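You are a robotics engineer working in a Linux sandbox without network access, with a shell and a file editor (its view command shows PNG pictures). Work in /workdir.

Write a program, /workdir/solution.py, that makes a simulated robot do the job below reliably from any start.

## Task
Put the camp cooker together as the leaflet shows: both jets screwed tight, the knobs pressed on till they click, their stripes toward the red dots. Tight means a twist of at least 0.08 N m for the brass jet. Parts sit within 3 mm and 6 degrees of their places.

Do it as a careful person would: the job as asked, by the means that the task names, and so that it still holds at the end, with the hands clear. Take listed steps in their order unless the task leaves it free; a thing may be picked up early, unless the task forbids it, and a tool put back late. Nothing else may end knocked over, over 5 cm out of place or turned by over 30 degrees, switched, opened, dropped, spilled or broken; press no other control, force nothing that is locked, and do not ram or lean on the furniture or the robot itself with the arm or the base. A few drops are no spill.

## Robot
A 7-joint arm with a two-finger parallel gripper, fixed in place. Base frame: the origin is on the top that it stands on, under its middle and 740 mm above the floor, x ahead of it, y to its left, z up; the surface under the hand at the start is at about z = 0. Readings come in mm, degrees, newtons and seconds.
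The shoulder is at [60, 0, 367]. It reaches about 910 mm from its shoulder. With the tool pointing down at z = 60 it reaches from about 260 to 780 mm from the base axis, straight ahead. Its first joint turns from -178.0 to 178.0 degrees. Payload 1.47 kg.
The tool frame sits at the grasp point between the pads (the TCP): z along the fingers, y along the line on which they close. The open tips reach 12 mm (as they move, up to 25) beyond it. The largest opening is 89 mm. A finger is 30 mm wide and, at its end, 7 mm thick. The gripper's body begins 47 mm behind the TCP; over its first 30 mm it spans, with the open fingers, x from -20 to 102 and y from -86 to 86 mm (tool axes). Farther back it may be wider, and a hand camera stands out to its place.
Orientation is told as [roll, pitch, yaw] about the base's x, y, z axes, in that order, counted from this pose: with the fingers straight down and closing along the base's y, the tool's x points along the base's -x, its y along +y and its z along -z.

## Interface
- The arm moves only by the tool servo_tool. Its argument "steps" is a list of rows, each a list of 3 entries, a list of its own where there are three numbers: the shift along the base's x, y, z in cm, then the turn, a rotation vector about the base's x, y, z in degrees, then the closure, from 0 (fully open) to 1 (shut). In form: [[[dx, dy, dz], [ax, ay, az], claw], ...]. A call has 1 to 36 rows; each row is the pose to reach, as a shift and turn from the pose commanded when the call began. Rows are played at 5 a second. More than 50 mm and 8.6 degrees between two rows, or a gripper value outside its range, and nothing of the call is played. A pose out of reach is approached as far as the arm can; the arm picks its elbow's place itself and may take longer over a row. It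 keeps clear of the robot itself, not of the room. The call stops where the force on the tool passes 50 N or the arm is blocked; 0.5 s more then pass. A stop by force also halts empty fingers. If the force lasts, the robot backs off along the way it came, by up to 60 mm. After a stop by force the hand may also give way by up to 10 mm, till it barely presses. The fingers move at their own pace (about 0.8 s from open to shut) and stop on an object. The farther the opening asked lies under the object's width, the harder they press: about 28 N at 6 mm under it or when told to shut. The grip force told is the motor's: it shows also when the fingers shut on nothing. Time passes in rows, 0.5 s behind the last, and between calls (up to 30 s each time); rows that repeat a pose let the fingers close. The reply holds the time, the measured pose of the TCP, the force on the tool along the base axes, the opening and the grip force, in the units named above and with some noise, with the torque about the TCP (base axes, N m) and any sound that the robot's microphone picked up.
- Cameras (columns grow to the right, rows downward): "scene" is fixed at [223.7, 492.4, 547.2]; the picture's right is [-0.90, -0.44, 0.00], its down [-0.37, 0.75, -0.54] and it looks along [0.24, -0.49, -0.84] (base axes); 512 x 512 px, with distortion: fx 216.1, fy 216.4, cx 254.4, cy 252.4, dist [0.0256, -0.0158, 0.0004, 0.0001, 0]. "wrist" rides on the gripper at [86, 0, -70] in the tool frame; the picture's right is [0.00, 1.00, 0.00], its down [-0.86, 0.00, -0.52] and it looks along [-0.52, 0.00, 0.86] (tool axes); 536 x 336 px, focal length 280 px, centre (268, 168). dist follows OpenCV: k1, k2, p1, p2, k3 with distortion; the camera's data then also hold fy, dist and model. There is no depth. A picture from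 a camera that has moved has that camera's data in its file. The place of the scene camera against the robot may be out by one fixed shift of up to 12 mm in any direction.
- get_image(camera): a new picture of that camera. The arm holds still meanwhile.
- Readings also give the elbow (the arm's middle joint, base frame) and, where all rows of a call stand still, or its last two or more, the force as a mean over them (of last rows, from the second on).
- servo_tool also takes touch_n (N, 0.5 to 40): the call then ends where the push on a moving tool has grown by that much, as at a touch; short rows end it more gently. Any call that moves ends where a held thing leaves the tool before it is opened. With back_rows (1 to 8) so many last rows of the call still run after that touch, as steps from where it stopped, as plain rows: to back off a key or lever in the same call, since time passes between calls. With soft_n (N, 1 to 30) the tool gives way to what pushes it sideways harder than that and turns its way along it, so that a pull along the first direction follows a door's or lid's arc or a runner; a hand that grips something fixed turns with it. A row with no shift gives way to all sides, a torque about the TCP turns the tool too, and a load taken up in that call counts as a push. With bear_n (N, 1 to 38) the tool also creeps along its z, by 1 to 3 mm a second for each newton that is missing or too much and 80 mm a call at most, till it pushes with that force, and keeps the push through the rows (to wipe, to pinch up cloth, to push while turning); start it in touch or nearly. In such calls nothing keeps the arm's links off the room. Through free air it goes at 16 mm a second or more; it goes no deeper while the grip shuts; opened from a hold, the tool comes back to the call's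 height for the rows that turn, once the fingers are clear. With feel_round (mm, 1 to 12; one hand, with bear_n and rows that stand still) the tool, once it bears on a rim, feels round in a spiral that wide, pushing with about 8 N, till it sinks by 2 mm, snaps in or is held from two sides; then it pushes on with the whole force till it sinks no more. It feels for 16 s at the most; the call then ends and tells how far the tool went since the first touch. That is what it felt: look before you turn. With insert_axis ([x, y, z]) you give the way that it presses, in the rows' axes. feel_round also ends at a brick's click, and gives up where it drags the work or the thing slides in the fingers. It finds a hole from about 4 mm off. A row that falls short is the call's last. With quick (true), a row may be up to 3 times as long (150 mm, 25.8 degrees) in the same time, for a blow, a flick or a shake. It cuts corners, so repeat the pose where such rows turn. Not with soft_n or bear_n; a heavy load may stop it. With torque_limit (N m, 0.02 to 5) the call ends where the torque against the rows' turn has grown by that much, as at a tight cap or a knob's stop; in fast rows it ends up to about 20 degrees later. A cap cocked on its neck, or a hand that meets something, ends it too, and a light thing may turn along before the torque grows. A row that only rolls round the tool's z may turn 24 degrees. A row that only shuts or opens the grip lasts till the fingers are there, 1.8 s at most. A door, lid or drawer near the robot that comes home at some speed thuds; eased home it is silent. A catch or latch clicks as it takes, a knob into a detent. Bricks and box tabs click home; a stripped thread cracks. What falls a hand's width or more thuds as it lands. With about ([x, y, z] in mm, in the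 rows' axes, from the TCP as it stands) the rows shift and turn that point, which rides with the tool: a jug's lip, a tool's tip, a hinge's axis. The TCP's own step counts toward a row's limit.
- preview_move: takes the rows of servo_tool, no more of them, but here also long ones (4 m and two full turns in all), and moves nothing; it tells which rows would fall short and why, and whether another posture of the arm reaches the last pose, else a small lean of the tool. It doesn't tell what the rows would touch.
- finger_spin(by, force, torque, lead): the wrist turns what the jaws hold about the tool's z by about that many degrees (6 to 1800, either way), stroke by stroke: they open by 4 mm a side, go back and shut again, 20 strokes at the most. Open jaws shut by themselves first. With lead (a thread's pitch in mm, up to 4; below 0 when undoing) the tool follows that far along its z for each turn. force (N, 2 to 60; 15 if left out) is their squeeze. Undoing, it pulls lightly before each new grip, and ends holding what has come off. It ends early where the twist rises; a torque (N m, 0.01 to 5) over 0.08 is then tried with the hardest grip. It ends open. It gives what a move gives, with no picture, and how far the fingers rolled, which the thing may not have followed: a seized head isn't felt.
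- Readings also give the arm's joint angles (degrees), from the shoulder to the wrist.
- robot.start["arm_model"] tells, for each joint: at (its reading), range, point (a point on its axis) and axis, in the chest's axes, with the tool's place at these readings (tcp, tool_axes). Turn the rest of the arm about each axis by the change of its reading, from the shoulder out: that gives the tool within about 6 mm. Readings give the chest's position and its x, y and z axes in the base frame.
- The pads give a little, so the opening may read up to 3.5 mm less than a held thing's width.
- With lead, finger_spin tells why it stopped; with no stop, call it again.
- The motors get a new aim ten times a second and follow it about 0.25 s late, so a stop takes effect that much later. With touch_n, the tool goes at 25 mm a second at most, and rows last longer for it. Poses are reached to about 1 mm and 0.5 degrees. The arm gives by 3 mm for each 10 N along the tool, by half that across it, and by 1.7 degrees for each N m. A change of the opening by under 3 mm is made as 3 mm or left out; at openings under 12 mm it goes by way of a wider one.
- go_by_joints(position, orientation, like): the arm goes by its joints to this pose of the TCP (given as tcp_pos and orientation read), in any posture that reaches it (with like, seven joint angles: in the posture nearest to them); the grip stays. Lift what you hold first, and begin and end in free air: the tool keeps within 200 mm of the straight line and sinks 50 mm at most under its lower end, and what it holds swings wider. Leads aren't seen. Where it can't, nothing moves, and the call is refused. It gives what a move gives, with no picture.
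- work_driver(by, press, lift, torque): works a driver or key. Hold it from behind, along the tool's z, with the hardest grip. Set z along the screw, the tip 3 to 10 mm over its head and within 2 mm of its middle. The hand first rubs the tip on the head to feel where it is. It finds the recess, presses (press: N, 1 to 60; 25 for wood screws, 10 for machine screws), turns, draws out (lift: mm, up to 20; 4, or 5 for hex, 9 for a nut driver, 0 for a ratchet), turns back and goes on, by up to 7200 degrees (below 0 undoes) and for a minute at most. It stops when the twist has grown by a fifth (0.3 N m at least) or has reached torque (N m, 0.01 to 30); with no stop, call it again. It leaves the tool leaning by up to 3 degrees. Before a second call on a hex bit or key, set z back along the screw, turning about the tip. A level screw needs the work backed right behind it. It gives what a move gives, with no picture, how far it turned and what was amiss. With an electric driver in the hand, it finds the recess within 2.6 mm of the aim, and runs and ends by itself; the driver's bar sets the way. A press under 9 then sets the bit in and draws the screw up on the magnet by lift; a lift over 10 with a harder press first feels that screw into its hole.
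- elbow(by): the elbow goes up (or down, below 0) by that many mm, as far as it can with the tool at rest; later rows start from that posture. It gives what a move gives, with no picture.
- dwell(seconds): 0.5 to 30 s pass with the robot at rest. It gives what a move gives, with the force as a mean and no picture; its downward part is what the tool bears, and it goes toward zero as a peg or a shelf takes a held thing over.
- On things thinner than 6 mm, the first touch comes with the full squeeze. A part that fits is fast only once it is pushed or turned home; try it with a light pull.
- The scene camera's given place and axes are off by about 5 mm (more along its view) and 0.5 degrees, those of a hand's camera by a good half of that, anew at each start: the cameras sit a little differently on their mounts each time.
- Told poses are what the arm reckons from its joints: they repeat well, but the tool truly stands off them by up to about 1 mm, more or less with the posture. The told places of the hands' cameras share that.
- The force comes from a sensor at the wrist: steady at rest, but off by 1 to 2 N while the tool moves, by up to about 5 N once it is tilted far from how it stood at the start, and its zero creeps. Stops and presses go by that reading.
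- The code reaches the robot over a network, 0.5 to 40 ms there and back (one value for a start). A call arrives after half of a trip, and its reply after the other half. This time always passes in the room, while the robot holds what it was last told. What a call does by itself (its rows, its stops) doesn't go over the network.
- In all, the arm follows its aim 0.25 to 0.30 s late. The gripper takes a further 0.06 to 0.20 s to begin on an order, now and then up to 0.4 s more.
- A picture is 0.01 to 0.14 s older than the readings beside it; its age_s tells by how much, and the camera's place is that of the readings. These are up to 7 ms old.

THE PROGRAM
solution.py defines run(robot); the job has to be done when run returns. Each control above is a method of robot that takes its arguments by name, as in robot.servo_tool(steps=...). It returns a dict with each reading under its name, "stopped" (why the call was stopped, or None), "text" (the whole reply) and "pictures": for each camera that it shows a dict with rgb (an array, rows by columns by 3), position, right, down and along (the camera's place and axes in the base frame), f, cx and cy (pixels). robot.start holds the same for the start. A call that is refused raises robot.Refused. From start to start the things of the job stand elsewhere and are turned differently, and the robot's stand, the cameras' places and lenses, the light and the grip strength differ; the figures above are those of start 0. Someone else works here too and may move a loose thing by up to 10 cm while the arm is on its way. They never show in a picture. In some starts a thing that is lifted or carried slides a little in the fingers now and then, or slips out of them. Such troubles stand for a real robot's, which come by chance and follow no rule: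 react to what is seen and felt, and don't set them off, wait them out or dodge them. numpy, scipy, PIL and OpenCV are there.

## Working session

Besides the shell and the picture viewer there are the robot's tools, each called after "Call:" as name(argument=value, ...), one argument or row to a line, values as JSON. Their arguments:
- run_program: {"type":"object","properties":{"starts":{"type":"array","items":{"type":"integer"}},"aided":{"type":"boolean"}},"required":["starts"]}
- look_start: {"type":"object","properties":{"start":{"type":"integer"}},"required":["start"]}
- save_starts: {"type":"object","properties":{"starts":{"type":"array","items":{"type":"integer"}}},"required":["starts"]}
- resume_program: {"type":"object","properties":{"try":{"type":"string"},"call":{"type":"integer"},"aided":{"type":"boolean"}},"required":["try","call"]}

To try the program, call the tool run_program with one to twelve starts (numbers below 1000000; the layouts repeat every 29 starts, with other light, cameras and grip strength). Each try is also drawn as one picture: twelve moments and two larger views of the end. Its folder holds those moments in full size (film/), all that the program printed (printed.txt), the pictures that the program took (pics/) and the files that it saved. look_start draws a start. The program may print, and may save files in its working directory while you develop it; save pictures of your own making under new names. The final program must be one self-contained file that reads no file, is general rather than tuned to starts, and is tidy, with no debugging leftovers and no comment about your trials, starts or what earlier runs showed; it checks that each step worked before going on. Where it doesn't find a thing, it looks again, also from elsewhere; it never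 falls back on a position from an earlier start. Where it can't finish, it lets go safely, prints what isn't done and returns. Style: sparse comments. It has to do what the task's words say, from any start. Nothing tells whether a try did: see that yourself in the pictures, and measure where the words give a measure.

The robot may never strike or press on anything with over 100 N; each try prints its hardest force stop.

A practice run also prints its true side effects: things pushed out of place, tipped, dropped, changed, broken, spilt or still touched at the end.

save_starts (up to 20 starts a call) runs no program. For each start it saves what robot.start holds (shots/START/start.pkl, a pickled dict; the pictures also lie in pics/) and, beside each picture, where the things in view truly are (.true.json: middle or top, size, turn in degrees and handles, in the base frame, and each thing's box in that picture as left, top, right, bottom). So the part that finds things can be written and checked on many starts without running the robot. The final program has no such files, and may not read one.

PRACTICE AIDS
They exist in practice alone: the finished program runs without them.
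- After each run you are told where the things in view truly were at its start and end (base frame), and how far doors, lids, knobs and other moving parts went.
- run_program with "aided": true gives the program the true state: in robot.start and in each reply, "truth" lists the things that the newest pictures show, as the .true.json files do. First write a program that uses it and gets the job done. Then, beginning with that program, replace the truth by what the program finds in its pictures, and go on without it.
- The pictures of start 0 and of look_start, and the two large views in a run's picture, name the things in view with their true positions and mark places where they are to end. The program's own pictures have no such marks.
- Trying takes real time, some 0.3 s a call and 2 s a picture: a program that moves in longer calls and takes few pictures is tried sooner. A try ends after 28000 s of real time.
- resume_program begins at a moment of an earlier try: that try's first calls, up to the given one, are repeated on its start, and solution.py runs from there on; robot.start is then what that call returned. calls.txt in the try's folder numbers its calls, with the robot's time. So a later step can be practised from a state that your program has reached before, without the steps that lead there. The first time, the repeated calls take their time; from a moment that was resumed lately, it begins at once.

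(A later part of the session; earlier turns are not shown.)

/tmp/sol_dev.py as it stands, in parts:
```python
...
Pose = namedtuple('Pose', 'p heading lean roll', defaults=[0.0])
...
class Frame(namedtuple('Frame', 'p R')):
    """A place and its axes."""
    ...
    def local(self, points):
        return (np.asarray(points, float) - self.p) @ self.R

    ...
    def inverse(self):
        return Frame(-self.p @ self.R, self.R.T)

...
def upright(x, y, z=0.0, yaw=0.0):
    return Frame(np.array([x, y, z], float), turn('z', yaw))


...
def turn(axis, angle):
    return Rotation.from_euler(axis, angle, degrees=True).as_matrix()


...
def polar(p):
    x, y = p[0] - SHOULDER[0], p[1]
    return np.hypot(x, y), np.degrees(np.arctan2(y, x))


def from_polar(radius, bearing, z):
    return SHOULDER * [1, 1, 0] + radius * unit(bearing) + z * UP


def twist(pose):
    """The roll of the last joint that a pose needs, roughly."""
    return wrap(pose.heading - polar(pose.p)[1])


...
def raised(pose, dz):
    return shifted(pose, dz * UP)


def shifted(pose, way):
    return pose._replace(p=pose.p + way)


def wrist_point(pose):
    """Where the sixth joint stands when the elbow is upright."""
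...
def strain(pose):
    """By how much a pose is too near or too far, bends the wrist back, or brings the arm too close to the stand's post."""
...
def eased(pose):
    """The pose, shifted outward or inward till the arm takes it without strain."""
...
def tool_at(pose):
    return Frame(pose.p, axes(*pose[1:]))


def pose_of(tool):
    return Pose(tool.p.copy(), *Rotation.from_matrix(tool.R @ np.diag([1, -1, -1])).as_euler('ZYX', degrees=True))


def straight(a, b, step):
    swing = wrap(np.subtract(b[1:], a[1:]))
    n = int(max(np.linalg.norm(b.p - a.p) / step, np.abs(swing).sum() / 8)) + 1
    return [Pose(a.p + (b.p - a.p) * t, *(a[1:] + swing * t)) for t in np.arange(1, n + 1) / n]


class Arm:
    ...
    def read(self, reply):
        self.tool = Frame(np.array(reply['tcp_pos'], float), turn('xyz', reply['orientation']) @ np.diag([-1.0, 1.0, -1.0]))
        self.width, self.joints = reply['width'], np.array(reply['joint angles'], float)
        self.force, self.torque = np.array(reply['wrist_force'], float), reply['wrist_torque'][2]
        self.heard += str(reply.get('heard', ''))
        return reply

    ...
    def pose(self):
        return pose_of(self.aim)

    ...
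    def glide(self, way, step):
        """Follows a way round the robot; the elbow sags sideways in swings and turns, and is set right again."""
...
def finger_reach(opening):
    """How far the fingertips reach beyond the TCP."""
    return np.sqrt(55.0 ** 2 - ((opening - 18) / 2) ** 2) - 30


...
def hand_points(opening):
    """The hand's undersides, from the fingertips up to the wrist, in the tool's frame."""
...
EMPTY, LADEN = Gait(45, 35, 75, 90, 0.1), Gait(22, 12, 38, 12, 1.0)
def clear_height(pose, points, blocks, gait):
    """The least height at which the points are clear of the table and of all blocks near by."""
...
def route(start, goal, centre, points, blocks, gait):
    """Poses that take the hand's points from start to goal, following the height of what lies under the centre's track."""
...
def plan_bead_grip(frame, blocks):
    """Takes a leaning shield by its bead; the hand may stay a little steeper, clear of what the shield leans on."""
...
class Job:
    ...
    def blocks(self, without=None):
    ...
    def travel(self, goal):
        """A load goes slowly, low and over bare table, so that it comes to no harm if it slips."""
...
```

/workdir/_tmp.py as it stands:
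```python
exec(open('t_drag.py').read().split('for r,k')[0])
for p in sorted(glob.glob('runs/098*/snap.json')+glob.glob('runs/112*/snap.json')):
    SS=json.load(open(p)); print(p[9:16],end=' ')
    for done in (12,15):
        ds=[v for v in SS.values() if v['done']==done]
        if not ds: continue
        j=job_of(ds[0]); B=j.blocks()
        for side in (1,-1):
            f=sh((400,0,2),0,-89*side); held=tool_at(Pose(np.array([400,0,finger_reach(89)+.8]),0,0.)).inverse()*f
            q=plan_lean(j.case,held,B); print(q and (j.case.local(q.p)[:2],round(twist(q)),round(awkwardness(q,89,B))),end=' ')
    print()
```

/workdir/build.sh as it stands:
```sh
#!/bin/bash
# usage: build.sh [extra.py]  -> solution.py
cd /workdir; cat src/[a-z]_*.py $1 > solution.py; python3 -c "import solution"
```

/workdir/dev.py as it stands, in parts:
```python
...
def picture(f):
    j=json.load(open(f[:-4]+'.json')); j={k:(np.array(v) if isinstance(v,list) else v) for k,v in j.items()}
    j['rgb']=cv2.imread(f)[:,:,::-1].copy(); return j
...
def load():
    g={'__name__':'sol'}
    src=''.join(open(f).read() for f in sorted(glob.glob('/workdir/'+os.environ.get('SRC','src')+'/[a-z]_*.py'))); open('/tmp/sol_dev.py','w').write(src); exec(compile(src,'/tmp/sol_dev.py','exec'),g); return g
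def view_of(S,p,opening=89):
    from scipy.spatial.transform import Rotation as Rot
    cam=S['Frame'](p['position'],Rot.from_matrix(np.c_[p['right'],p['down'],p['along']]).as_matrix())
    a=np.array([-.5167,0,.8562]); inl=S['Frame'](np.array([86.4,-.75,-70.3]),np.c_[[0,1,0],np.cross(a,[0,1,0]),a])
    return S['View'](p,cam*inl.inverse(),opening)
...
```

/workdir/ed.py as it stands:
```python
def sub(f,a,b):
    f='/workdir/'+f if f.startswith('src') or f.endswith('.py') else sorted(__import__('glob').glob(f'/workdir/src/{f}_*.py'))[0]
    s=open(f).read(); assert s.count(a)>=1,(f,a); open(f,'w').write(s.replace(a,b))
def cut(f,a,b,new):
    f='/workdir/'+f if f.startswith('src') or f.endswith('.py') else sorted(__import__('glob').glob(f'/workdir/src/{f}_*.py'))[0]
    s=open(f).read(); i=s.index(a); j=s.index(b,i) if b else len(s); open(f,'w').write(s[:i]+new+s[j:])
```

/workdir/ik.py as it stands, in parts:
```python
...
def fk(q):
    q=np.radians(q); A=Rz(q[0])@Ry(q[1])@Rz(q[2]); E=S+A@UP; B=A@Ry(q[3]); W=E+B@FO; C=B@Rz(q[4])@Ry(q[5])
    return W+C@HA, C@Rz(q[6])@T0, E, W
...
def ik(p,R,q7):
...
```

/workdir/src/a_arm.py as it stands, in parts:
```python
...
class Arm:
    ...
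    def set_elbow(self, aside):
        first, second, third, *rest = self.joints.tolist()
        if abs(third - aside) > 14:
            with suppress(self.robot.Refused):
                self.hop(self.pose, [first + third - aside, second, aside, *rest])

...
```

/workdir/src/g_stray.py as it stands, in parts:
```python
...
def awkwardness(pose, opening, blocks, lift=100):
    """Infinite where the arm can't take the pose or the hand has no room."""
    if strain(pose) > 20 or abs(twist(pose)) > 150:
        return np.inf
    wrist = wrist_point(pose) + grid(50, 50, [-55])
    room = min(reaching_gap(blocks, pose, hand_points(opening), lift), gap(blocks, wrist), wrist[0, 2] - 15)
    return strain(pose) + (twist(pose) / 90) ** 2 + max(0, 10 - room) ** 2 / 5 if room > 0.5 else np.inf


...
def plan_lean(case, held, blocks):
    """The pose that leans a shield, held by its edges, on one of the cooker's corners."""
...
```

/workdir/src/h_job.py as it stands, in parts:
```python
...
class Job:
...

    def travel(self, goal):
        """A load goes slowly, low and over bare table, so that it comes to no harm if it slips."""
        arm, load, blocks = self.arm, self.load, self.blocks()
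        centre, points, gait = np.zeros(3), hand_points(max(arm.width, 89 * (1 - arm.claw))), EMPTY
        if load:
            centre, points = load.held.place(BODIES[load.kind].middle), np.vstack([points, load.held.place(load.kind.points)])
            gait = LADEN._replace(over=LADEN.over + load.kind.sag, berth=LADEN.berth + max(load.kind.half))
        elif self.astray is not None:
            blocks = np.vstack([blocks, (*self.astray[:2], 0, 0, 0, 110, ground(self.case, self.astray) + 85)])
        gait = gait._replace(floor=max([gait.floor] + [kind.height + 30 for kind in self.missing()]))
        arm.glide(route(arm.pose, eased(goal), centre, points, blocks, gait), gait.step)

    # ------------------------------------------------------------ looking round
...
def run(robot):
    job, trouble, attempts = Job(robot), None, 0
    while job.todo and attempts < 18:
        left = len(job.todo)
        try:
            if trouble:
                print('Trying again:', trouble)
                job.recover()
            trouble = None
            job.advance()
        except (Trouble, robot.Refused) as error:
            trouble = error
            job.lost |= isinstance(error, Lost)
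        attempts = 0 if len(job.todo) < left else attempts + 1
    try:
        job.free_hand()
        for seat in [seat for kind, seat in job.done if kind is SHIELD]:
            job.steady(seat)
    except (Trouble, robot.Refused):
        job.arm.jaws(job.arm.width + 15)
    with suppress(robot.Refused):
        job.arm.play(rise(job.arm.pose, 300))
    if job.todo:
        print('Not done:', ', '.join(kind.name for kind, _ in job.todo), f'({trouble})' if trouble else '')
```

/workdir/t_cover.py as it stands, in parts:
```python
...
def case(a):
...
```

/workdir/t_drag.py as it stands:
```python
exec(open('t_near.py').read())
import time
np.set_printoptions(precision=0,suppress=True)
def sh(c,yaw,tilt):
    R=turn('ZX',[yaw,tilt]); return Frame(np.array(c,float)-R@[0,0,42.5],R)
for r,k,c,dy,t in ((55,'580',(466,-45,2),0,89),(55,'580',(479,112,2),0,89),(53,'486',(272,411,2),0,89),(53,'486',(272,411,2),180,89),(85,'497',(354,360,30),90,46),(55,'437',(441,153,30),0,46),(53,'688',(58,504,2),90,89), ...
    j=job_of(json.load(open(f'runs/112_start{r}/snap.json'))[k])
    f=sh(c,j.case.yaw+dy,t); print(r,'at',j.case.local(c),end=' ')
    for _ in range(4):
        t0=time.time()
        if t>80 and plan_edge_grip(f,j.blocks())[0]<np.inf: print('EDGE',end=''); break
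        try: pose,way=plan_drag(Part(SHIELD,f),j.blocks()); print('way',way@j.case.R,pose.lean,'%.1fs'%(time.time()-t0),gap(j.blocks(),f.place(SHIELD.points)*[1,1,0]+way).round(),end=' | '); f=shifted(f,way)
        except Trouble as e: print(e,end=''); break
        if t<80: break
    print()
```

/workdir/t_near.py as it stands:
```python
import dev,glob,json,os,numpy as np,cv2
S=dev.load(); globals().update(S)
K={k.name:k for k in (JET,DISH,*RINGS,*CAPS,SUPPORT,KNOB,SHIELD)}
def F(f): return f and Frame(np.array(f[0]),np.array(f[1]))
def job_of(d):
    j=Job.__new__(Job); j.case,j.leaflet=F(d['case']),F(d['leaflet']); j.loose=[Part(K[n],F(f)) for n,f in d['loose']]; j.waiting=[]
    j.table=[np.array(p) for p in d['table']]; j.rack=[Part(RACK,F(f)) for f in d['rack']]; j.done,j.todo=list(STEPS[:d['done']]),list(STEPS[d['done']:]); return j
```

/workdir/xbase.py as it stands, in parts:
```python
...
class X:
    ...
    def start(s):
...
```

```bash
cd /workdir; grep -a "" runs/117_start55/log.txt | sed -n '/^\[689 /,/^\[731 /p' | cut -c1-260; ls runs/117_start55/film; sed -n 106,114p runs/117_start55/calls.txt; sed -n 810,818p runs/117_start55/calls.txt; cat kin.py | head -40
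```

```text
[689 #22 1900s] SEEK wind shield 1.49 [210.  239.4  31.2] tilt 48 [(array([210., 242.,  34.]), 44)]
[689 #22 1900s] LEANS take [-226. -103.   -0.] -19.0 [138. -16. -39.]
[691 #22 1928s] STOP FORCE  1, the hardest at 111 N go_by_joints the force on the tool passed its limit at 111 N (the readings are from [310.3, 105.8, 119.3] [55.4, -10.1, -37.2, 169.5, -52.0, 18.8, -121.9] [-0.7, 1.1, -1.3]
[691 #22 1928s] STOP go_by_joints the force on the tool passed its limit at 111 N (the readings are from after the stop); the commanded pose is now the measured one [310.3, 105.8, 119.3] [-0.7, 1.1, -1.3] [55.4, -10.1, -37.2, 169.5, -52.0, 18.8, -121.9] 
[691 #22 1928s] TROUBLE the force on the tool passed its limit at 111 N (the readings are from after the stop); the commanded pose is now the measured one
[691 #22 1928s] DRAG? no, untangle False [  55.  -10.  -37.  170.  -52.   19. -122.] [310. 106. 119.]
[731 #30 2008s] SEEK wind shield 2.06 [191.4 331.2   1.6] tilt 87 [(array([192., 332.,   2.]), 89)]
00_1665s.png
01_1762s.png
02_1856s.png
03_1953s.png
04_2057s.png
05_2167s.png
06_2167s.png
07_2282s.png
08_2402s.png
09_2530s.png
10_2665s.png
11_2706s.png
106 378.3 s servo_tool
107 379.3 s servo_tool
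108 380.3 s servo_tool
109 381.4 s servo_tool
110 382.8 s servo_tool
111 386.2 s servo_tool
112 388.6 s servo_tool
113 390.8 s go_by_joints
114 391.6 s servo_tool
810 1898.6 s servo_tool
811 1899.7 s go_by_joints
812 1900.5 s servo_tool
813 1900.5 s get_image
814 1925.6 s servo_tool
815 1928.1 s go_by_joints
816 1929.9 s servo_tool
817 1933.2 s go_by_joints
818 1934.0 s servo_tool
import numpy as np,pickle
from scipy.spatial.transform import Rotation as Rot
def fk(m,q,all=False):
    R=np.eye(3);t=np.zeros(3);P=[];A=[]
    for a,p,u,v in zip(m['at'],m['point'],m['axis'],q):
        p=np.array(p);u=np.array(u)/np.linalg.norm(u)
        P.append(R@p+t);A.append(R@u)
        Q=Rot.from_rotvec(u*np.radians(v-a)).as_matrix()
        t=R@(p-Q@p)+t;R=R@Q
    tcp=R@np.array(m['tcp'])+t+[0,0,367];T=R@np.array(m['tool_axes']).T
    return (tcp,T,np.array(P)+[0,0,367],np.array(A)) if all else (tcp,T)
```

```bash
cd /workdir && cat ik.py | head -30; ./py <<'E'
import pickle
m=pickle.load(open('shots/0/start.pkl','rb'))['arm_model']; print(m['range'])
E
```

```text
import numpy as np
from scipy.spatial.transform import Rotation as Rot
S=np.array([60,0,367.]); LIM=np.array([[-175,175],[-116,118],[-175,175],[-3,181],[-175,175],[-95,178],[-175,175]])
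def Rz(a): c,s=np.cos(a),np.sin(a); return np.array([[c,-s,0],[s,c,0],[0,0,1]])
def Ry(a): c,s=np.cos(a),np.sin(a); return np.array([[c,0,s],[0,1,0],[-s,0,c]])
UP=np.array([52.5,0,293.]); FO=np.array([-77.5,0,342.5]); HA=np.array([-76,0,246.8]); T0=np.diag([-1.,-1,1])
def fk(q):
    q=np.radians(q); A=Rz(q[0])@Ry(q[1])@Rz(q[2]); E=S+A@UP; B=A@Ry(q[3]); W=E+B@FO; C=B@Rz(q[4])@Ry(q[5])
    return W+C@HA, C@Rz(q[6])@T0, E, W
def wrap(a): return (a+180)%360-180
def ik(p,R,q7):
    C=R@T0@Rz(-np.radians(q7)); W=p-C@HA; d=W-S; L=np.linalg.norm(d); out=[]
    a,b=np.linalg.norm(UP),np.linalg.norm(FO); c=(L*L-a*a-b*b)/(2*a*b)
    if abs(c)>1: return out
    q4=np.arccos(c)+np.arctan2(UP[0],UP[2])-np.arctan2(FO[0],FO[2])
    v=Ry(-q4)@UP+FO; e=C.T@d; h=np.hypot(e[0],e[2])
    if abs(v[2])>h: return out
    for sg in (1,-1):
        q6=sg*np.arccos(v[2]/h)-np.arctan2(e[0],e[2]); f=Ry(q6)@e
        q5=np.arctan2(v[1],v[0])-np.arctan2(f[1],f[0])
        A=C@Ry(-q6)@Rz(-q5)@Ry(-q4)
        for s2 in (1,-1):
            q2=s2*np.arccos(np.clip(A[2,2],-1,1)); q1=np.arctan2(s2*A[1,2],s2*A[0,2]); q3=np.arctan2(s2*A[2,1],-s2*A[2,0])
            q=wrap(np.degrees([q1,q2,q3,q4,q5,q6,0])); q[6]=q7; q[3]=np.degrees(q4)
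            out.append(q)
    return out
[[-175.0, 175.0], [-116.0, 118.0], [-175.0, 175.0], [-3.0, 181.0], [-175.0, 175.0], [-95.0, 178.0], [-175.0, 175.0]]
```

```bash
cd /workdir && ./py <<'E'
exec(open('t_near.py').read())
import ik
np.set_printoptions(precision=0,suppress=True)
def best(pose):
    o=[q for q7 in range(-270,271,2) for q in ik.ik(pose.p,tool_at(pose).R,q7) if abs(q[0]-polar(pose.p)[1])<70 and abs(q[4])<100 and abs(q7+twist(pose))<100]
    return min(o,key=lambda q:abs(q[2])) if o else None
for r in (280,400):
  for tw in (-140,-100,-50,0,50,100,140):
    print(r,tw,end=' ')
    for roll in (0,-42,42):
        p=Pose(from_polar(r,0,70),tw,0.,roll); q=best(p); print(q[2:] if q is not None else None,round(strain(p)),end=' ')
    print()
E
```

```text
280 -140 [  0. 166.   0.   6. 140.] 0 [  1. 137.  26.  57. 102.] 0 [ -1. 161.  77. -42. 122.] 7 
280 -100 [  0. 166.   0.   6. 100.] 0 [ -2. 129.   6.  63.  92.] 0 [ -0. 173.  16. -89. 108.] 83 
280 -50 [  0. 166.   0.   6.  50.] 0 [ -0. 134. -21.  59.  80.] 0 [  0. 168. -59. -51.  50.] 34 
280 0 [  0. 166.   0.   6.   0.] 0 [ -4. 150. -57.  46.  76.] 0 [  4. 150.  57.  46. -76.] 0 
280 50 [  0. 166.   0.   6. -50.] 0 [ -0. 168.  59. -51. -50.] 34 [  0. 134.  21.  59. -80.] 0 
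280 100 [   0.  166.    0.    6. -100.] 0 [   0.  173.  -16.  -89. -108.] 83 [  2. 129.  -6.  63. -92.] 0 
280 140 [   0.  166.    0.    6. -140.] 0 [   1.  161.  -77.  -42. -122.] 7 [  -1.  137.  -26.   57. -102.] 0 
400 -140 [  0. 143.   0.  17. 140.] 0 [  2. 111.  25.  67. 110.] 0 [  1. 139.  81. -43.  92.] 0 
400 -100 [  0. 143.   0.  17. 100.] 0 [-1. 99.  5. 78. 94.] 0 [ -0. 159.  14. -62.  98.] 0 
400 -50 [  0. 143.   0.  17.  50.] 0 [ -0. 107. -20.  71.  74.] 0 [  1. 148. -62. -45.  78.] 0 
400 0 [  0. 143.   0.  17.   0.] 0 [ -3. 130. -54.  50.  64.] 0 [  3. 130.  54.  50. -64.] 0 
400 50 [  0. 143.   0.  17. -50.] 0 [ -1. 148.  62. -45. -78.] 0 [  0. 107.  20.  71. -74.] 0 
400 100 [   0.  143.    0.   17. -100.] 0 [  0. 159. -14. -62. -98.] 0 [  1.  99.  -5.  78. -94.] 0 
400 140 [   0.  143.    0.   17. -140.] 0 [ -1. 139. -81. -43. -92.] 0 [  -2.  111.  -25.   67. -110.] 0 
```

```bash
cd /workdir && timeout 500 ./py <<'E'
exec(open('t_near.py').read())
import ik
np.set_printoptions(precision=0,suppress=True)
def swing(pose,j3):
    o=np.array([q for q7 in np.arange(-175,176,1.5) for q in ik.ik(pose.p,tool_at(pose).R,q7) if np.all(q>=ik.LIM[:,0]) and np.all(q<=ik.LIM[:,1])])
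    if not len(o): return np.nan
    c=o[(np.abs(np.abs(o[:,2])-j3)<1.5)&(np.abs(o[:,4])<80)&(np.abs(o[:,0])<80)]; w=0
    for a in c[::max(len(c)//4,1)]:
        like=a.copy(); like[0]+=a[2]; like[2]=0; b=o[np.linalg.norm(o-like,axis=1).argmin()]
        tips=lambda q:(lambda p,R,*_:(p+np.array([[0,45,20],[0,-45,20]])@R.T)[:,2].min())(*ik.fk(q))
        w=max(w,max(tips(a)-tips(a+t*(b-a)) for t in (.3,.5,.7)))
    return w
for r in (200,250,330):
    for tilt in (0,10,20,30,42):
        row=[]
        for d in (0,45,90,135,180):
            p=Pose(from_polar(r,0,150),d,tilt) if d<100 else Pose(from_polar(r,0,150),d-180,-tilt)
            row.append([swing(p,j) if strain(p)<20 else np.nan for j in (20,40)])
        print(r,tilt,*np.array(row))
E
```

```text
200 0 [nan nan] [nan nan] [nan nan] [nan nan] [nan nan]
200 10 [0. 0.] [0. 0.] [0. 0.] [nan nan] [nan nan]
200 20 [0. 0.] [0. 0.] [0. 0.] [nan nan] [nan nan]
200 30 [0. 0.] [0. 0.] [0. 0.] [nan nan] [nan nan]
200 42 [0. 0.] [0. 0.] [0. 0.] [nan nan] [nan nan]
250 0 [0 0] [0 0] [0 0] [0 0] [0 0]
250 10 [0 0] [0 0] [0 0] [0 0] [0 0]
250 20 [0. 0.] [0. 0.] [0. 0.] [nan nan] [nan nan]
250 30 [0. 0.] [0. 0.] [0. 0.] [nan nan] [nan nan]
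250 42 [1. 4.] [1. 3.] [0. 0.] [nan nan] [nan nan]
330 0 [0 0] [0 0] [0 0] [0 0] [0 0]
330 10 [0 0] [0 0] [0 0] [0 0] [0 0]
330 20 [1. 0.] [0. 1.] [0. 0.] [0. 0.] [0. 0.]
330 30 [0. 5.] [1. 5.] [0. 0.] [0. 0.] [0. 0.]
330 42 [1. 7.] [0. 0.] [1. 5.] [0. 0.] [nan nan]
```

```bash
cd /workdir && timeout 500 ./py <<'E'
exec(open('t_drag.py').read().split('for r,k')[0])
import ik
j=job_of(json.load(open('runs/112_start55/snap.json'))['580']); j.loose=[]
fs=sorted(glob.glob(f'runs/117_start55/pics/*wrist.png'),key=lambda f:int(os.path.basename(f).split('_')[0])); f=[x for x in fs if os.path.basename(x)[:3] in('813','109')][0]
start=pose_of(dev.view_of(S,dev.picture(f)).tool); print(start, twist(start))
fr=j.case*upright(-226,-103,0,90)*Frame(np.zeros(3),turn('x',48)); g=plan_bead_grip(fr,j.blocks()); print(g,twist(g),strain(g))
g=shifted(g,-35*tool_at(g).R[:,2]); way=route(start,eased(g),np.zeros(3),hand_points(89),np.vstack([j.blocks(),(210,240,0,0,0,110,85)]),EMPTY._replace(floor=115))
for q in way: print(q.p,np.round([twist(q),q.lean,q.roll]),end=' | ')
st=np.array([55.4,-10.1,-37.2,169.5,-52,18.8,-121.9]); p,R,*_=ik.fk(st); print('\nstop',pose_of(Frame(p,R)))
rows=[r for a,b in zip([start]+way,way) for r in straight(a,b,45)]
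k=[abs(twist(r)-twist(start))>polar(r.p)[0]/4 for r in rows].index(True); q=rows[k]; print(q,twist(q))
o=np.array([x for q7 in np.arange(-175,176,12.5) for x in ik.ik(q.p,tool_at(q).R,q7) if np.all(x>=ik.LIM[:,0]) and np.all(x<=ik.LIM[:,1]) and x[1]<0 and abs(x[4])<110]); print(o[:14])
E
```

```text
Pose(p=array([200., 307., 180.]), heading=np.float64(167.98200964731745), lean=np.float64(-9.797476184902992), roll=np.float64(0.08611133012966639)) 102.42791130808985Traceback (most recent call last):
  File "/workdir/_tmp.py", line 6, in <module>
    fr=j.case*upright(-226,-103,0,90)*Frame(np.zeros(3),turn('x',48)); g=plan_bead_grip(fr,j.blocks()); print(g,twist(g),strain(g))
                                                                                                                ~~~~~^^^
  File "/tmp/sol_dev.py", line 92, in twist
    return wrap(pose.heading - polar(pose.p)[1])
                ^^^^^^^^^^^^
AttributeError: 'NoneType' object has no attribute 'heading'
```

```bash
cd /workdir && sed -i 's/^fr=j.case.*/p=j.case.place([-160,-125,63]); g=Pose(p,polar(p)[1]+138,-16.,-39.); print(g,strain(g))/' _tmp.py && cp _tmp.py t_hop.py && python3 t_hop.py | sed 's/np.float64//g' | cut -c1-900
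```

```text
Pose(p=array([200., 307., 180.]), heading=(167.98200964731745), lean=(-9.797476184902992), roll=(0.08611133012966639)) 102.42791130808985
Pose(p=array([187., 205.,  63.]), heading=(196.15357080754785), lean=-16.0, roll=-39.0) 0.0
[200. 307. 180.] [102. -10.   0.] | [200. 307. 180.] [102. -10.   0.] | [200. 293. 180.] [107. -10.  -4.] | [202. 279. 154.] [112. -11.  -9.] | [205. 265. 166.] [116. -12. -13.] | [208. 252. 207.] [121. -13. -17.] | [211. 238. 208.] [125. -13. -22.] | [213. 224. 208.] [130. -14. -26.] | [214. 210. 208.] [134. -15. -30.] | [209. 197. 168.] [139. -15. -35.] | [201. 186. 164.] [143. -16. -39.] | [201. 186. 164.] [143. -16. -39.] | [201. 186. 164.] [143. -16. -39.] | [201. 186. 146.] [143. -16. -39.] | [201. 186. 127.] [143. -16. -39.] | [201. 186. 108.] [143. -16. -39.] | [201. 186.  89.] [143. -16. -39.] | [201. 186.  89.] [143. -16. -39.] | 
stop Pose(p=array([310., 106., 119.]), heading=(-169.70561426797113), lean=(7.777556467060249), roll=(7.6216429536010555))Traceback (most recent call last):
  File "/workdir/t_hop.py", line 11, in <module>
    k=[abs(twist(r)-twist(start))>polar(r.p)[0]/4 for r in rows].index(True); q=rows[k]; print(q,twist(q))
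ValueError: True is not in list
```

```bash
cd /workdir && cat > t_swing.py <<'E'
exec(open('t_near.py').read())
import ik
np.set_printoptions(precision=0,suppress=True)
def swing(pose):
    o=np.array([q for q7 in np.arange(-175,176,1.) for q in ik.ik(pose.p,tool_at(pose).R,q7) if np.all(q>=ik.LIM[:,0]) and np.all(q<=ik.LIM[:,1])]); out=[]
    for j3 in (17,30):
        c=o[(np.abs(np.abs(o[:,2])-j3)<1.5)&(np.abs(o[:,4])<80)&(np.abs(o[:,0])<80)]; w=0
        for a in c[::max(len(c)//4,1)]:
            like=a.copy(); like[0]+=a[2]; like[2]=0; b=o[np.linalg.norm(o-like,axis=1).argmin()]
            w=max(w,np.linalg.norm(ik.fk((a+b)/2)[0]-pose.p))
        out.append(round(w))
    return out
for r in (215,260,330):
    for tilt in (0,10,20,30,42):
        print(r,tilt,*[swing(p) if strain(p)<20 else '-' for p in [Pose(from_polar(r,0,150),d,tilt) if d<100 else Pose(from_polar(r,0,150),d-180,-tilt) for d in (0,45,90,135,180)]+[Pose(from_polar(r,0,150),145,-tilt)]])
E
timeout 500 python3 t_swing.py
```

```text
215 0 [0, 1] [0, 1] [0, 1] [0, 1] [0, 1] [0, 1]
215 10 [1, 2] [1, 2] [0, 2] - - [1, 2]
215 20 [1, 2] [1, 3] [1, 2] - - [1, 3]
215 30 [0, 0] [0, 2] [1, 3] - - [1, 0]
215 42 [0, 2] [0, 0] [1, 1] - - [0, 1]
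260 0 [1, 2] [1, 2] [1, 2] [1, 2] [1, 2] [1, 2]
260 10 [1, 3] [1, 2] [1, 2] [0, 1] [0, 1] [1, 3]
260 20 [0, 0] [0, 2] [1, 2] [1, 1] - [0, 1]
260 30 [0, 0] [0, 0] [0, 2] - - [0, 0]
260 42 [1, 4] [1, 3] [0, 0] - - [0, 2]
330 0 [0, 0] [0, 0] [0, 0] [0, 0] [0, 0] [0, 0]
330 10 [0, 0] [0, 0] [0, 0] [1, 2] [0, 1] [0, 0]
330 20 [1, 2] [0, 2] [0, 0] [0, 2] [0, 1] [0, 1]
330 30 [1, 4] [1, 4] [0, 0] [1, 3] [0, 0] [1, 3]
330 42 [2, 5] [1, 5] [0, 3] [0, 0] - [2, 5]
```

```bash
cd /workdir && ./py <<'E'
from ed import *
sub('a',"""        first, second, third, *rest = self.joints.tolist()
        if abs(third - aside) > 14:""","""        \"\"\"Not with the hand rolled aside: a move by the joints could swing it wide.\"\"\"
        first, second, third, *rest = self.joints.tolist()
        if abs(third - aside) > 14 and abs(self.pose.roll) < 5:""")
sub('h','''    def travel(self, goal):
        """A load goes slowly, low and over bare table, so that it comes to no harm if it slips."""''','''    def travel(self, goal):
        """A load goes slowly, low and over bare table, so that it comes to no harm if it slips. The hand rolls only over the goal."""''')
sub('h',"""        arm.glide(route(arm.pose, eased(goal), centre, points, blocks, gait), gait.step)
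""","""        if abs(goal.roll) > 5:
            level = Pose(goal.p, goal.heading, 0.0)
            level = raised(level, max(clear_height(level, points, blocks, gait) - goal.p[2], 0))
            arm.glide(route(arm.pose, eased(level), centre, points, blocks, gait), gait.step)
        arm.glide(route(arm.pose, eased(goal), centre, points, blocks, gait), gait.step)
""")
sub('src/g_stray.py',"    if strain(pose) > 20 or abs(twist(pose)) > 150:","    if strain(pose) > 20 or abs(twist(pose)) > 150 or polar(wrist_point(pose))[0] < 126 + 1.7 * abs(pose.roll):")
sub('h',"""            job.lost |= isinstance(error, Lost)
        attempts = 0 if len(job.todo) < left else attempts + 1
""","""            job.lost |= isinstance(error, Lost) or 'force' in str(error)
        attempts = 0 if len(job.todo) < left else attempts + 1
        job.lost |= attempts in (7, 13)
""")
E
./build.sh; cat > t_corner.py <<'E'
exec(open('t_drag.py').read().split('for r,k')[0])
for p in sorted(glob.glob('runs/098*/snap.json')+glob.glob('runs/112*/snap.json')+glob.glob('runs/07[015]*/snap.json')):
    SS=json.load(open(p)); print(p[9:17],end=' ')
    for done in (15,14,13):
        ds=[v for v in SS.values() if v['done']==done]
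        if not ds: continue
        j=job_of(ds[0]); B=j.blocks()
        for side in (1,-1):
            f=sh((400,0,2),0,-89*side); held=tool_at(Pose(np.array([400,0,finger_reach(89)+.8]),0,0.)).inverse()*f
            q=plan_lean(j.case,held,B); print(q and (*j.case.local(q.p)[:2].round().astype(int).tolist(),round(twist(q))),end=' ')
        break
    print()
E
python3 t_corner.py | paste - -
```

```text
start67/ (202, 104, 20) None 	start68/ (202, 104, 23) None 
start69/ (202, 104, 7) (-172, -134, 18) 	start70/ (202, 104, 12) (-172, -134, 15) 
start71/ (202, 104, 4) (-172, -134, 27) 	start72/ (202, 104, 22) None 
start73/ (202, 104, 31) (202, 104, -149) 	start76/ (-202, -104, 120) (-202, -104, -60) 
start87/ 	start88/ (202, 104, 8) None 
start89/ (172, 134, 109) (172, 134, -71) 	start90/ (-202, -104, 117) (-172, -134, 25) 
start91/ (-202, -104, 101) (-172, -134, 8) 	start92/ (202, 104, 29) None 
start101 (202, 104, 22) None 	start102 (202, 104, 31) (202, 104, -149) 
start103 (172, 134, 106) (172, 134, -74) 	start104 (-202, -104, 130) (-202, -104, -50) 
start105 (-202, -104, 119) (-172, -134, 28) 	start106 (172, 134, 103) (172, 134, -77) 
start97/ (202, 104, 23) None 	start52/ (202, 104, 17) None 
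start54/ (202, 104, 25) None 	start56/ (202, 104, 1) (-172, -134, 20) 
start57/ None None 	start78/ (-202, -104, 114) (-172, -134, 22) 
start79/ None None 	start80/ (202, 104, 15) None 
start84/ (202, 104, 24) None 	start51/ (202, 104, 15) None 
start53/ (-202, -104, 121) (-202, -104, -59) 	start55/ (202, 104, 24) None 
start85/ (202, 104, 2) (-172, -134, 21) 	
```

```bash
cd /workdir && ls && cat build.sh && wc -l src/* && wc -l solution.py && diff -r src src_bak13 | head -400
```

```text
_tmp.py
base.py
build.sh
cal.pkl
cand
cand3_0.pkl
cand3_1.pkl
dbg.py
dev.py
dlog.sh
drill0.py
drill1.py
drill2.py
drops.py
ed.py
exp1.py
geo1.py
geo2.py
geo3.py
ik.py
kin.py
pics
py
reg.sh
resume.sh
rs.sh
runs
shots
show.py
show2.py
side.pkl
solution.py
src
src_bak1
src_bak10
src_bak11
src_bak12
src_bak13
src_bak2
src_bak3
src_bak4
src_bak5
src_bak6
src_bak7
src_bak8
src_bak9
src_v1
start0
t26.py
t_again.py
t_again2.py
t_cal.py
t_cal2.py
t_cal3.py
t_cand.py
t_cand2.py
t_cand3.py
t_case.py
t_corner.py
t_cover.py
t_det.py
t_drag.py
t_draw.py
t_find.py
t_fing.py
t_fuse.py
t_hop.py
t_jet.py
t_leaf.py
t_leaf2.py
t_leaf3.py
t_lean.py
t_near.py
t_near2.py
t_plan.py
t_plate.py
t_rest.py
t_route.py
t_seek.py
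t_side.py
t_side2.py
t_slide.py
t_stray.py
t_surv.py
t_swing.py
t_tab.py
tools_mont.py
truth.pkl
v
verdict.py
vis0.py
x1.py
x2.py
x3.py
x4.py
x5.py
x6.py
x7.py
x8.py
x9.py
xbase.py
xflat.py
xj.py
xk.py
xplate.py
xq.py
xstash.py
xwall.py
#!/bin/bash
# usage: build.sh [extra.py]  -> solution.py
cd /workdir; cat src/[a-z]_*.py $1 > solution.py; python3 -c "import solution"
   260 src/a_arm.py
   157 src/b_view.py
    95 src/c_shapes.py
    61 src/d_case.py
   120 src/e_parts.py
   124 src/f_find.py
   153 src/f_stray.py
   198 src/g_room.py
   171 src/g_stray.py
   703 src/h_job.py
  2042 total
2042 solution.py
diff -r src/a_arm.py src_bak13/a_arm.py
229d228
<         """Not with the hand rolled aside: a move by the joints could swing it wide."""
231c230
<         if abs(third - aside) > 14 and abs(self.pose.roll) < 5:
---
>         if abs(third - aside) > 14:
diff -r src/g_stray.py src_bak13/g_stray.py
7,9c7,8
< # Where a shield's foot goes for the shield to lean on a corner of the cooker, with half of its bead free.
< LEANINGS = [upright(172 * x, 104 * y, 0, yaw) * Frame(np.array([0, 54, 7.5]), turn('x', 47))
<             for x in (-1, 1) for y in (-1, 1) for yaw in (-90 * x, 90 - 90 * y)]
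---
> # The cooker's right wall, and the place along it for leaning a shield.
> WALL, WALL_Y = 172.0, -40.0
14c13
<     if strain(pose) > 20 or abs(twist(pose)) > 150 or polar(wrist_point(pose))[0] < 126 + 1.7 * abs(pose.roll):
---
>     if strain(pose) > 20 or abs(twist(pose)) > 150:
82c81
<             options.append((awkwardness(raised(pose, 4), 97, blocks) + abs(along) / 5, pose, side))
---
>             options.append((awkwardness(raised(pose, 4), 97, blocks) + abs(along) / 5 + 25 * (side < 0), pose, side))
86,97c85,88
< def plan_lean(case, held, blocks):
<     """The pose that leans a shield, held by its edges, on one of the cooker's corners."""
<     options = []
<     for leaning in (case * leaning for leaning in LEANINGS):
<         tool = min((leaning * upright(0, 0, 0, yaw) * held.inverse() for yaw in (0, 180)), key=lambda tool: tool.R[2, 2])
<         room = gap(blocks, leaning.place([(x, 0, z) for x in range(-80, 81, 10) for z in (-15, 0, 15, 30)]))
<         if room > 8:
<             options.append((awkwardness(pose_of(tool), 89, blocks) + abs(polar(leaning.p)[0] - 400) / 30 - room / 10, leaning, tool))
<     for cost, leaning, tool in sorted(options, key=lambda option: option[0]):
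<         if cost < np.inf and plan_bead_grip(raised(leaning, -leaning.p[2]), blocks):
<             return pose_of(tool)
<     return None
---
> def wall_pose(case):
>     """The pose that leans a shield, held by its edges, against the cooker's right wall."""
>     pose = Pose(case.place([WALL + 38, WALL_Y, 9.5]), case.yaw + 90, 0.0, 56.0)
>     return pose._replace(p=tool_at(pose).place([0, -42.5, -12.5]))
122a114,127
> def plan_topple(frame, blocks):
>     """A pose for the shut fingers behind a leaning shield's top, or else at its end, and the level push that brings it down."""
>     down, bearing = -frame.R[:, 2] * [1, 1, 0], polar(frame.p)[1]
>     down, outward = down / np.linalg.norm(down), unit(bearing + wrap(frame.yaw - bearing, 180))
>     pushes = [(abs(x) / 10, frame.place([x, 0, 82]) - 14 * down, 100 * down + 50 * outward) for x in (0, -30, 30, -55, 55)]
>     pushes.append((50, frame.place(20 * UP) - 95 * outward - 5 * UP, 135 * outward))
>     best = np.inf, None
>     for cost, tips, way in pushes:
>         for pose in (grasp_pose(Hold(0, 0, 0, 0, 0, 0), upright(*tips, frame.yaw), spin, lean) for spin in (0, 180) for lean in LEANS):
>             total = cost + abs(pose.lean) / 3 + sum(awkwardness(shifted(pose, 6 * UP + t * way), 0, blocks) for t in (0, 1))
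>             best = min(best, (total, (pose, way)), key=lambda option: option[0])
>     return best[1]
> 
> 
141c146
<     """Level shifts that bring the part into the open or toward it, the best first; a leaning shield only slides endwise."""
---
>     """Level shifts that bring the part into the open or toward it, the best first."""
143c148
<     for angle in part.frame.yaw + np.arange(0, 360, 180 if part.kind is SHIELD and part.frame.tilt < 58 else 5):
---
>     for angle in part.frame.yaw + np.arange(0, 360, 5):
diff -r src/h_job.py src_bak13/h_job.py
45c45
<         """A load goes slowly, low and over bare table, so that it comes to no harm if it slips. The hand rolls only over the goal."""
---
>         """A load goes slowly, low and over bare table, so that it comes to no harm if it slips."""
54,57d53
<         if abs(goal.roll) > 5:
<             level = Pose(goal.p, goal.heading, 0.0)
<             level = raised(level, max(clear_height(level, points, blocks, gait) - goal.p[2], 0))
<             arm.glide(route(arm.pose, eased(level), centre, points, blocks, gait), gait.step)
558,562c554,562
<     def lean_on_cooker(self, pose):
<         arm, back = self.arm, -tool_at(pose).R[:, 2]
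<         self.travel(raised(pose, 30))
<         arm.touch(pose, 1.5, 2)
<         self.load, self.astray = None, arm.tool.place(self.load.held.place(BODIES[SHIELD].middle))
---
>     def lean_on_wall(self):
>         """Leans the shield that is held by its edges against the cooker, with its bead hooked over the slot's rim."""
>         arm, pose, out = self.arm, wall_pose(self.case), self.case.R[:, 0]
>         uphill = -6 * tool_at(pose).R[:, 1]
>         self.travel(shifted(pose, 25 * UP + 20 * out))
>         arm.line(shifted(pose, uphill + 8 * out), 5)
>         arm.touch(shifted(pose, uphill - 8 * out), 1, 2)
>         arm.touch(shifted(arm.pose, out - uphill), 1, 3)
>         self.load, self.astray = None, self.case.place([WALL + 15, WALL_Y, 0])
564c564
<         arm.line(shifted(arm.pose, 30 * back), 3)
---
>         arm.line(shifted(arm.pose, 30 * out + 2 * UP), 3)
566a567,576
>     def topple(self, frame, pose, way):
>         arm = self.arm
>         arm.claw = 1.0
>         self.travel(raised(pose, 30))
>         if arm.touch(raised(pose, -10), 1.5, 3):
>             arm.line(raised(arm.pose, 0.8))
>         self.hemmed_in = arm.touch(shifted(arm.pose, way), 4, 6)
>         arm.follow(rise(arm.pose, 150))
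>         self.astray = frame.place(BODIES[SHIELD].middle) + way / 2
> 
603c613,614
<         pose = frame.tilt < 58 and not self.hemmed_in and plan_bead_grip(frame, self.blocks())
---
>         free, self.hemmed_in = not self.hemmed_in, False
>         pose = free and frame.tilt < 58 and plan_bead_grip(frame, self.blocks())
606c617,619
<         self.hemmed_in = False
---
>         push = free and frame.tilt < 70 and frame.p[2] < DECK / 2 and plan_topple(frame, self.blocks())
>         if push:
>             return self.topple(frame, *push)
611,612c624
<         leaning = plan_lean(self.case, self.load.held, self.blocks())
<         if leaning is None:
---
>         if side < 0:
614c626
<         self.lean_on_cooker(leaning)
---
>         self.lean_on_wall()
691c703
<             job.lost |= isinstance(error, Lost) or 'force' in str(error)
---
>             job.lost |= isinstance(error, Lost)
693d704
<         job.lost |= attempts in (7, 13)
```

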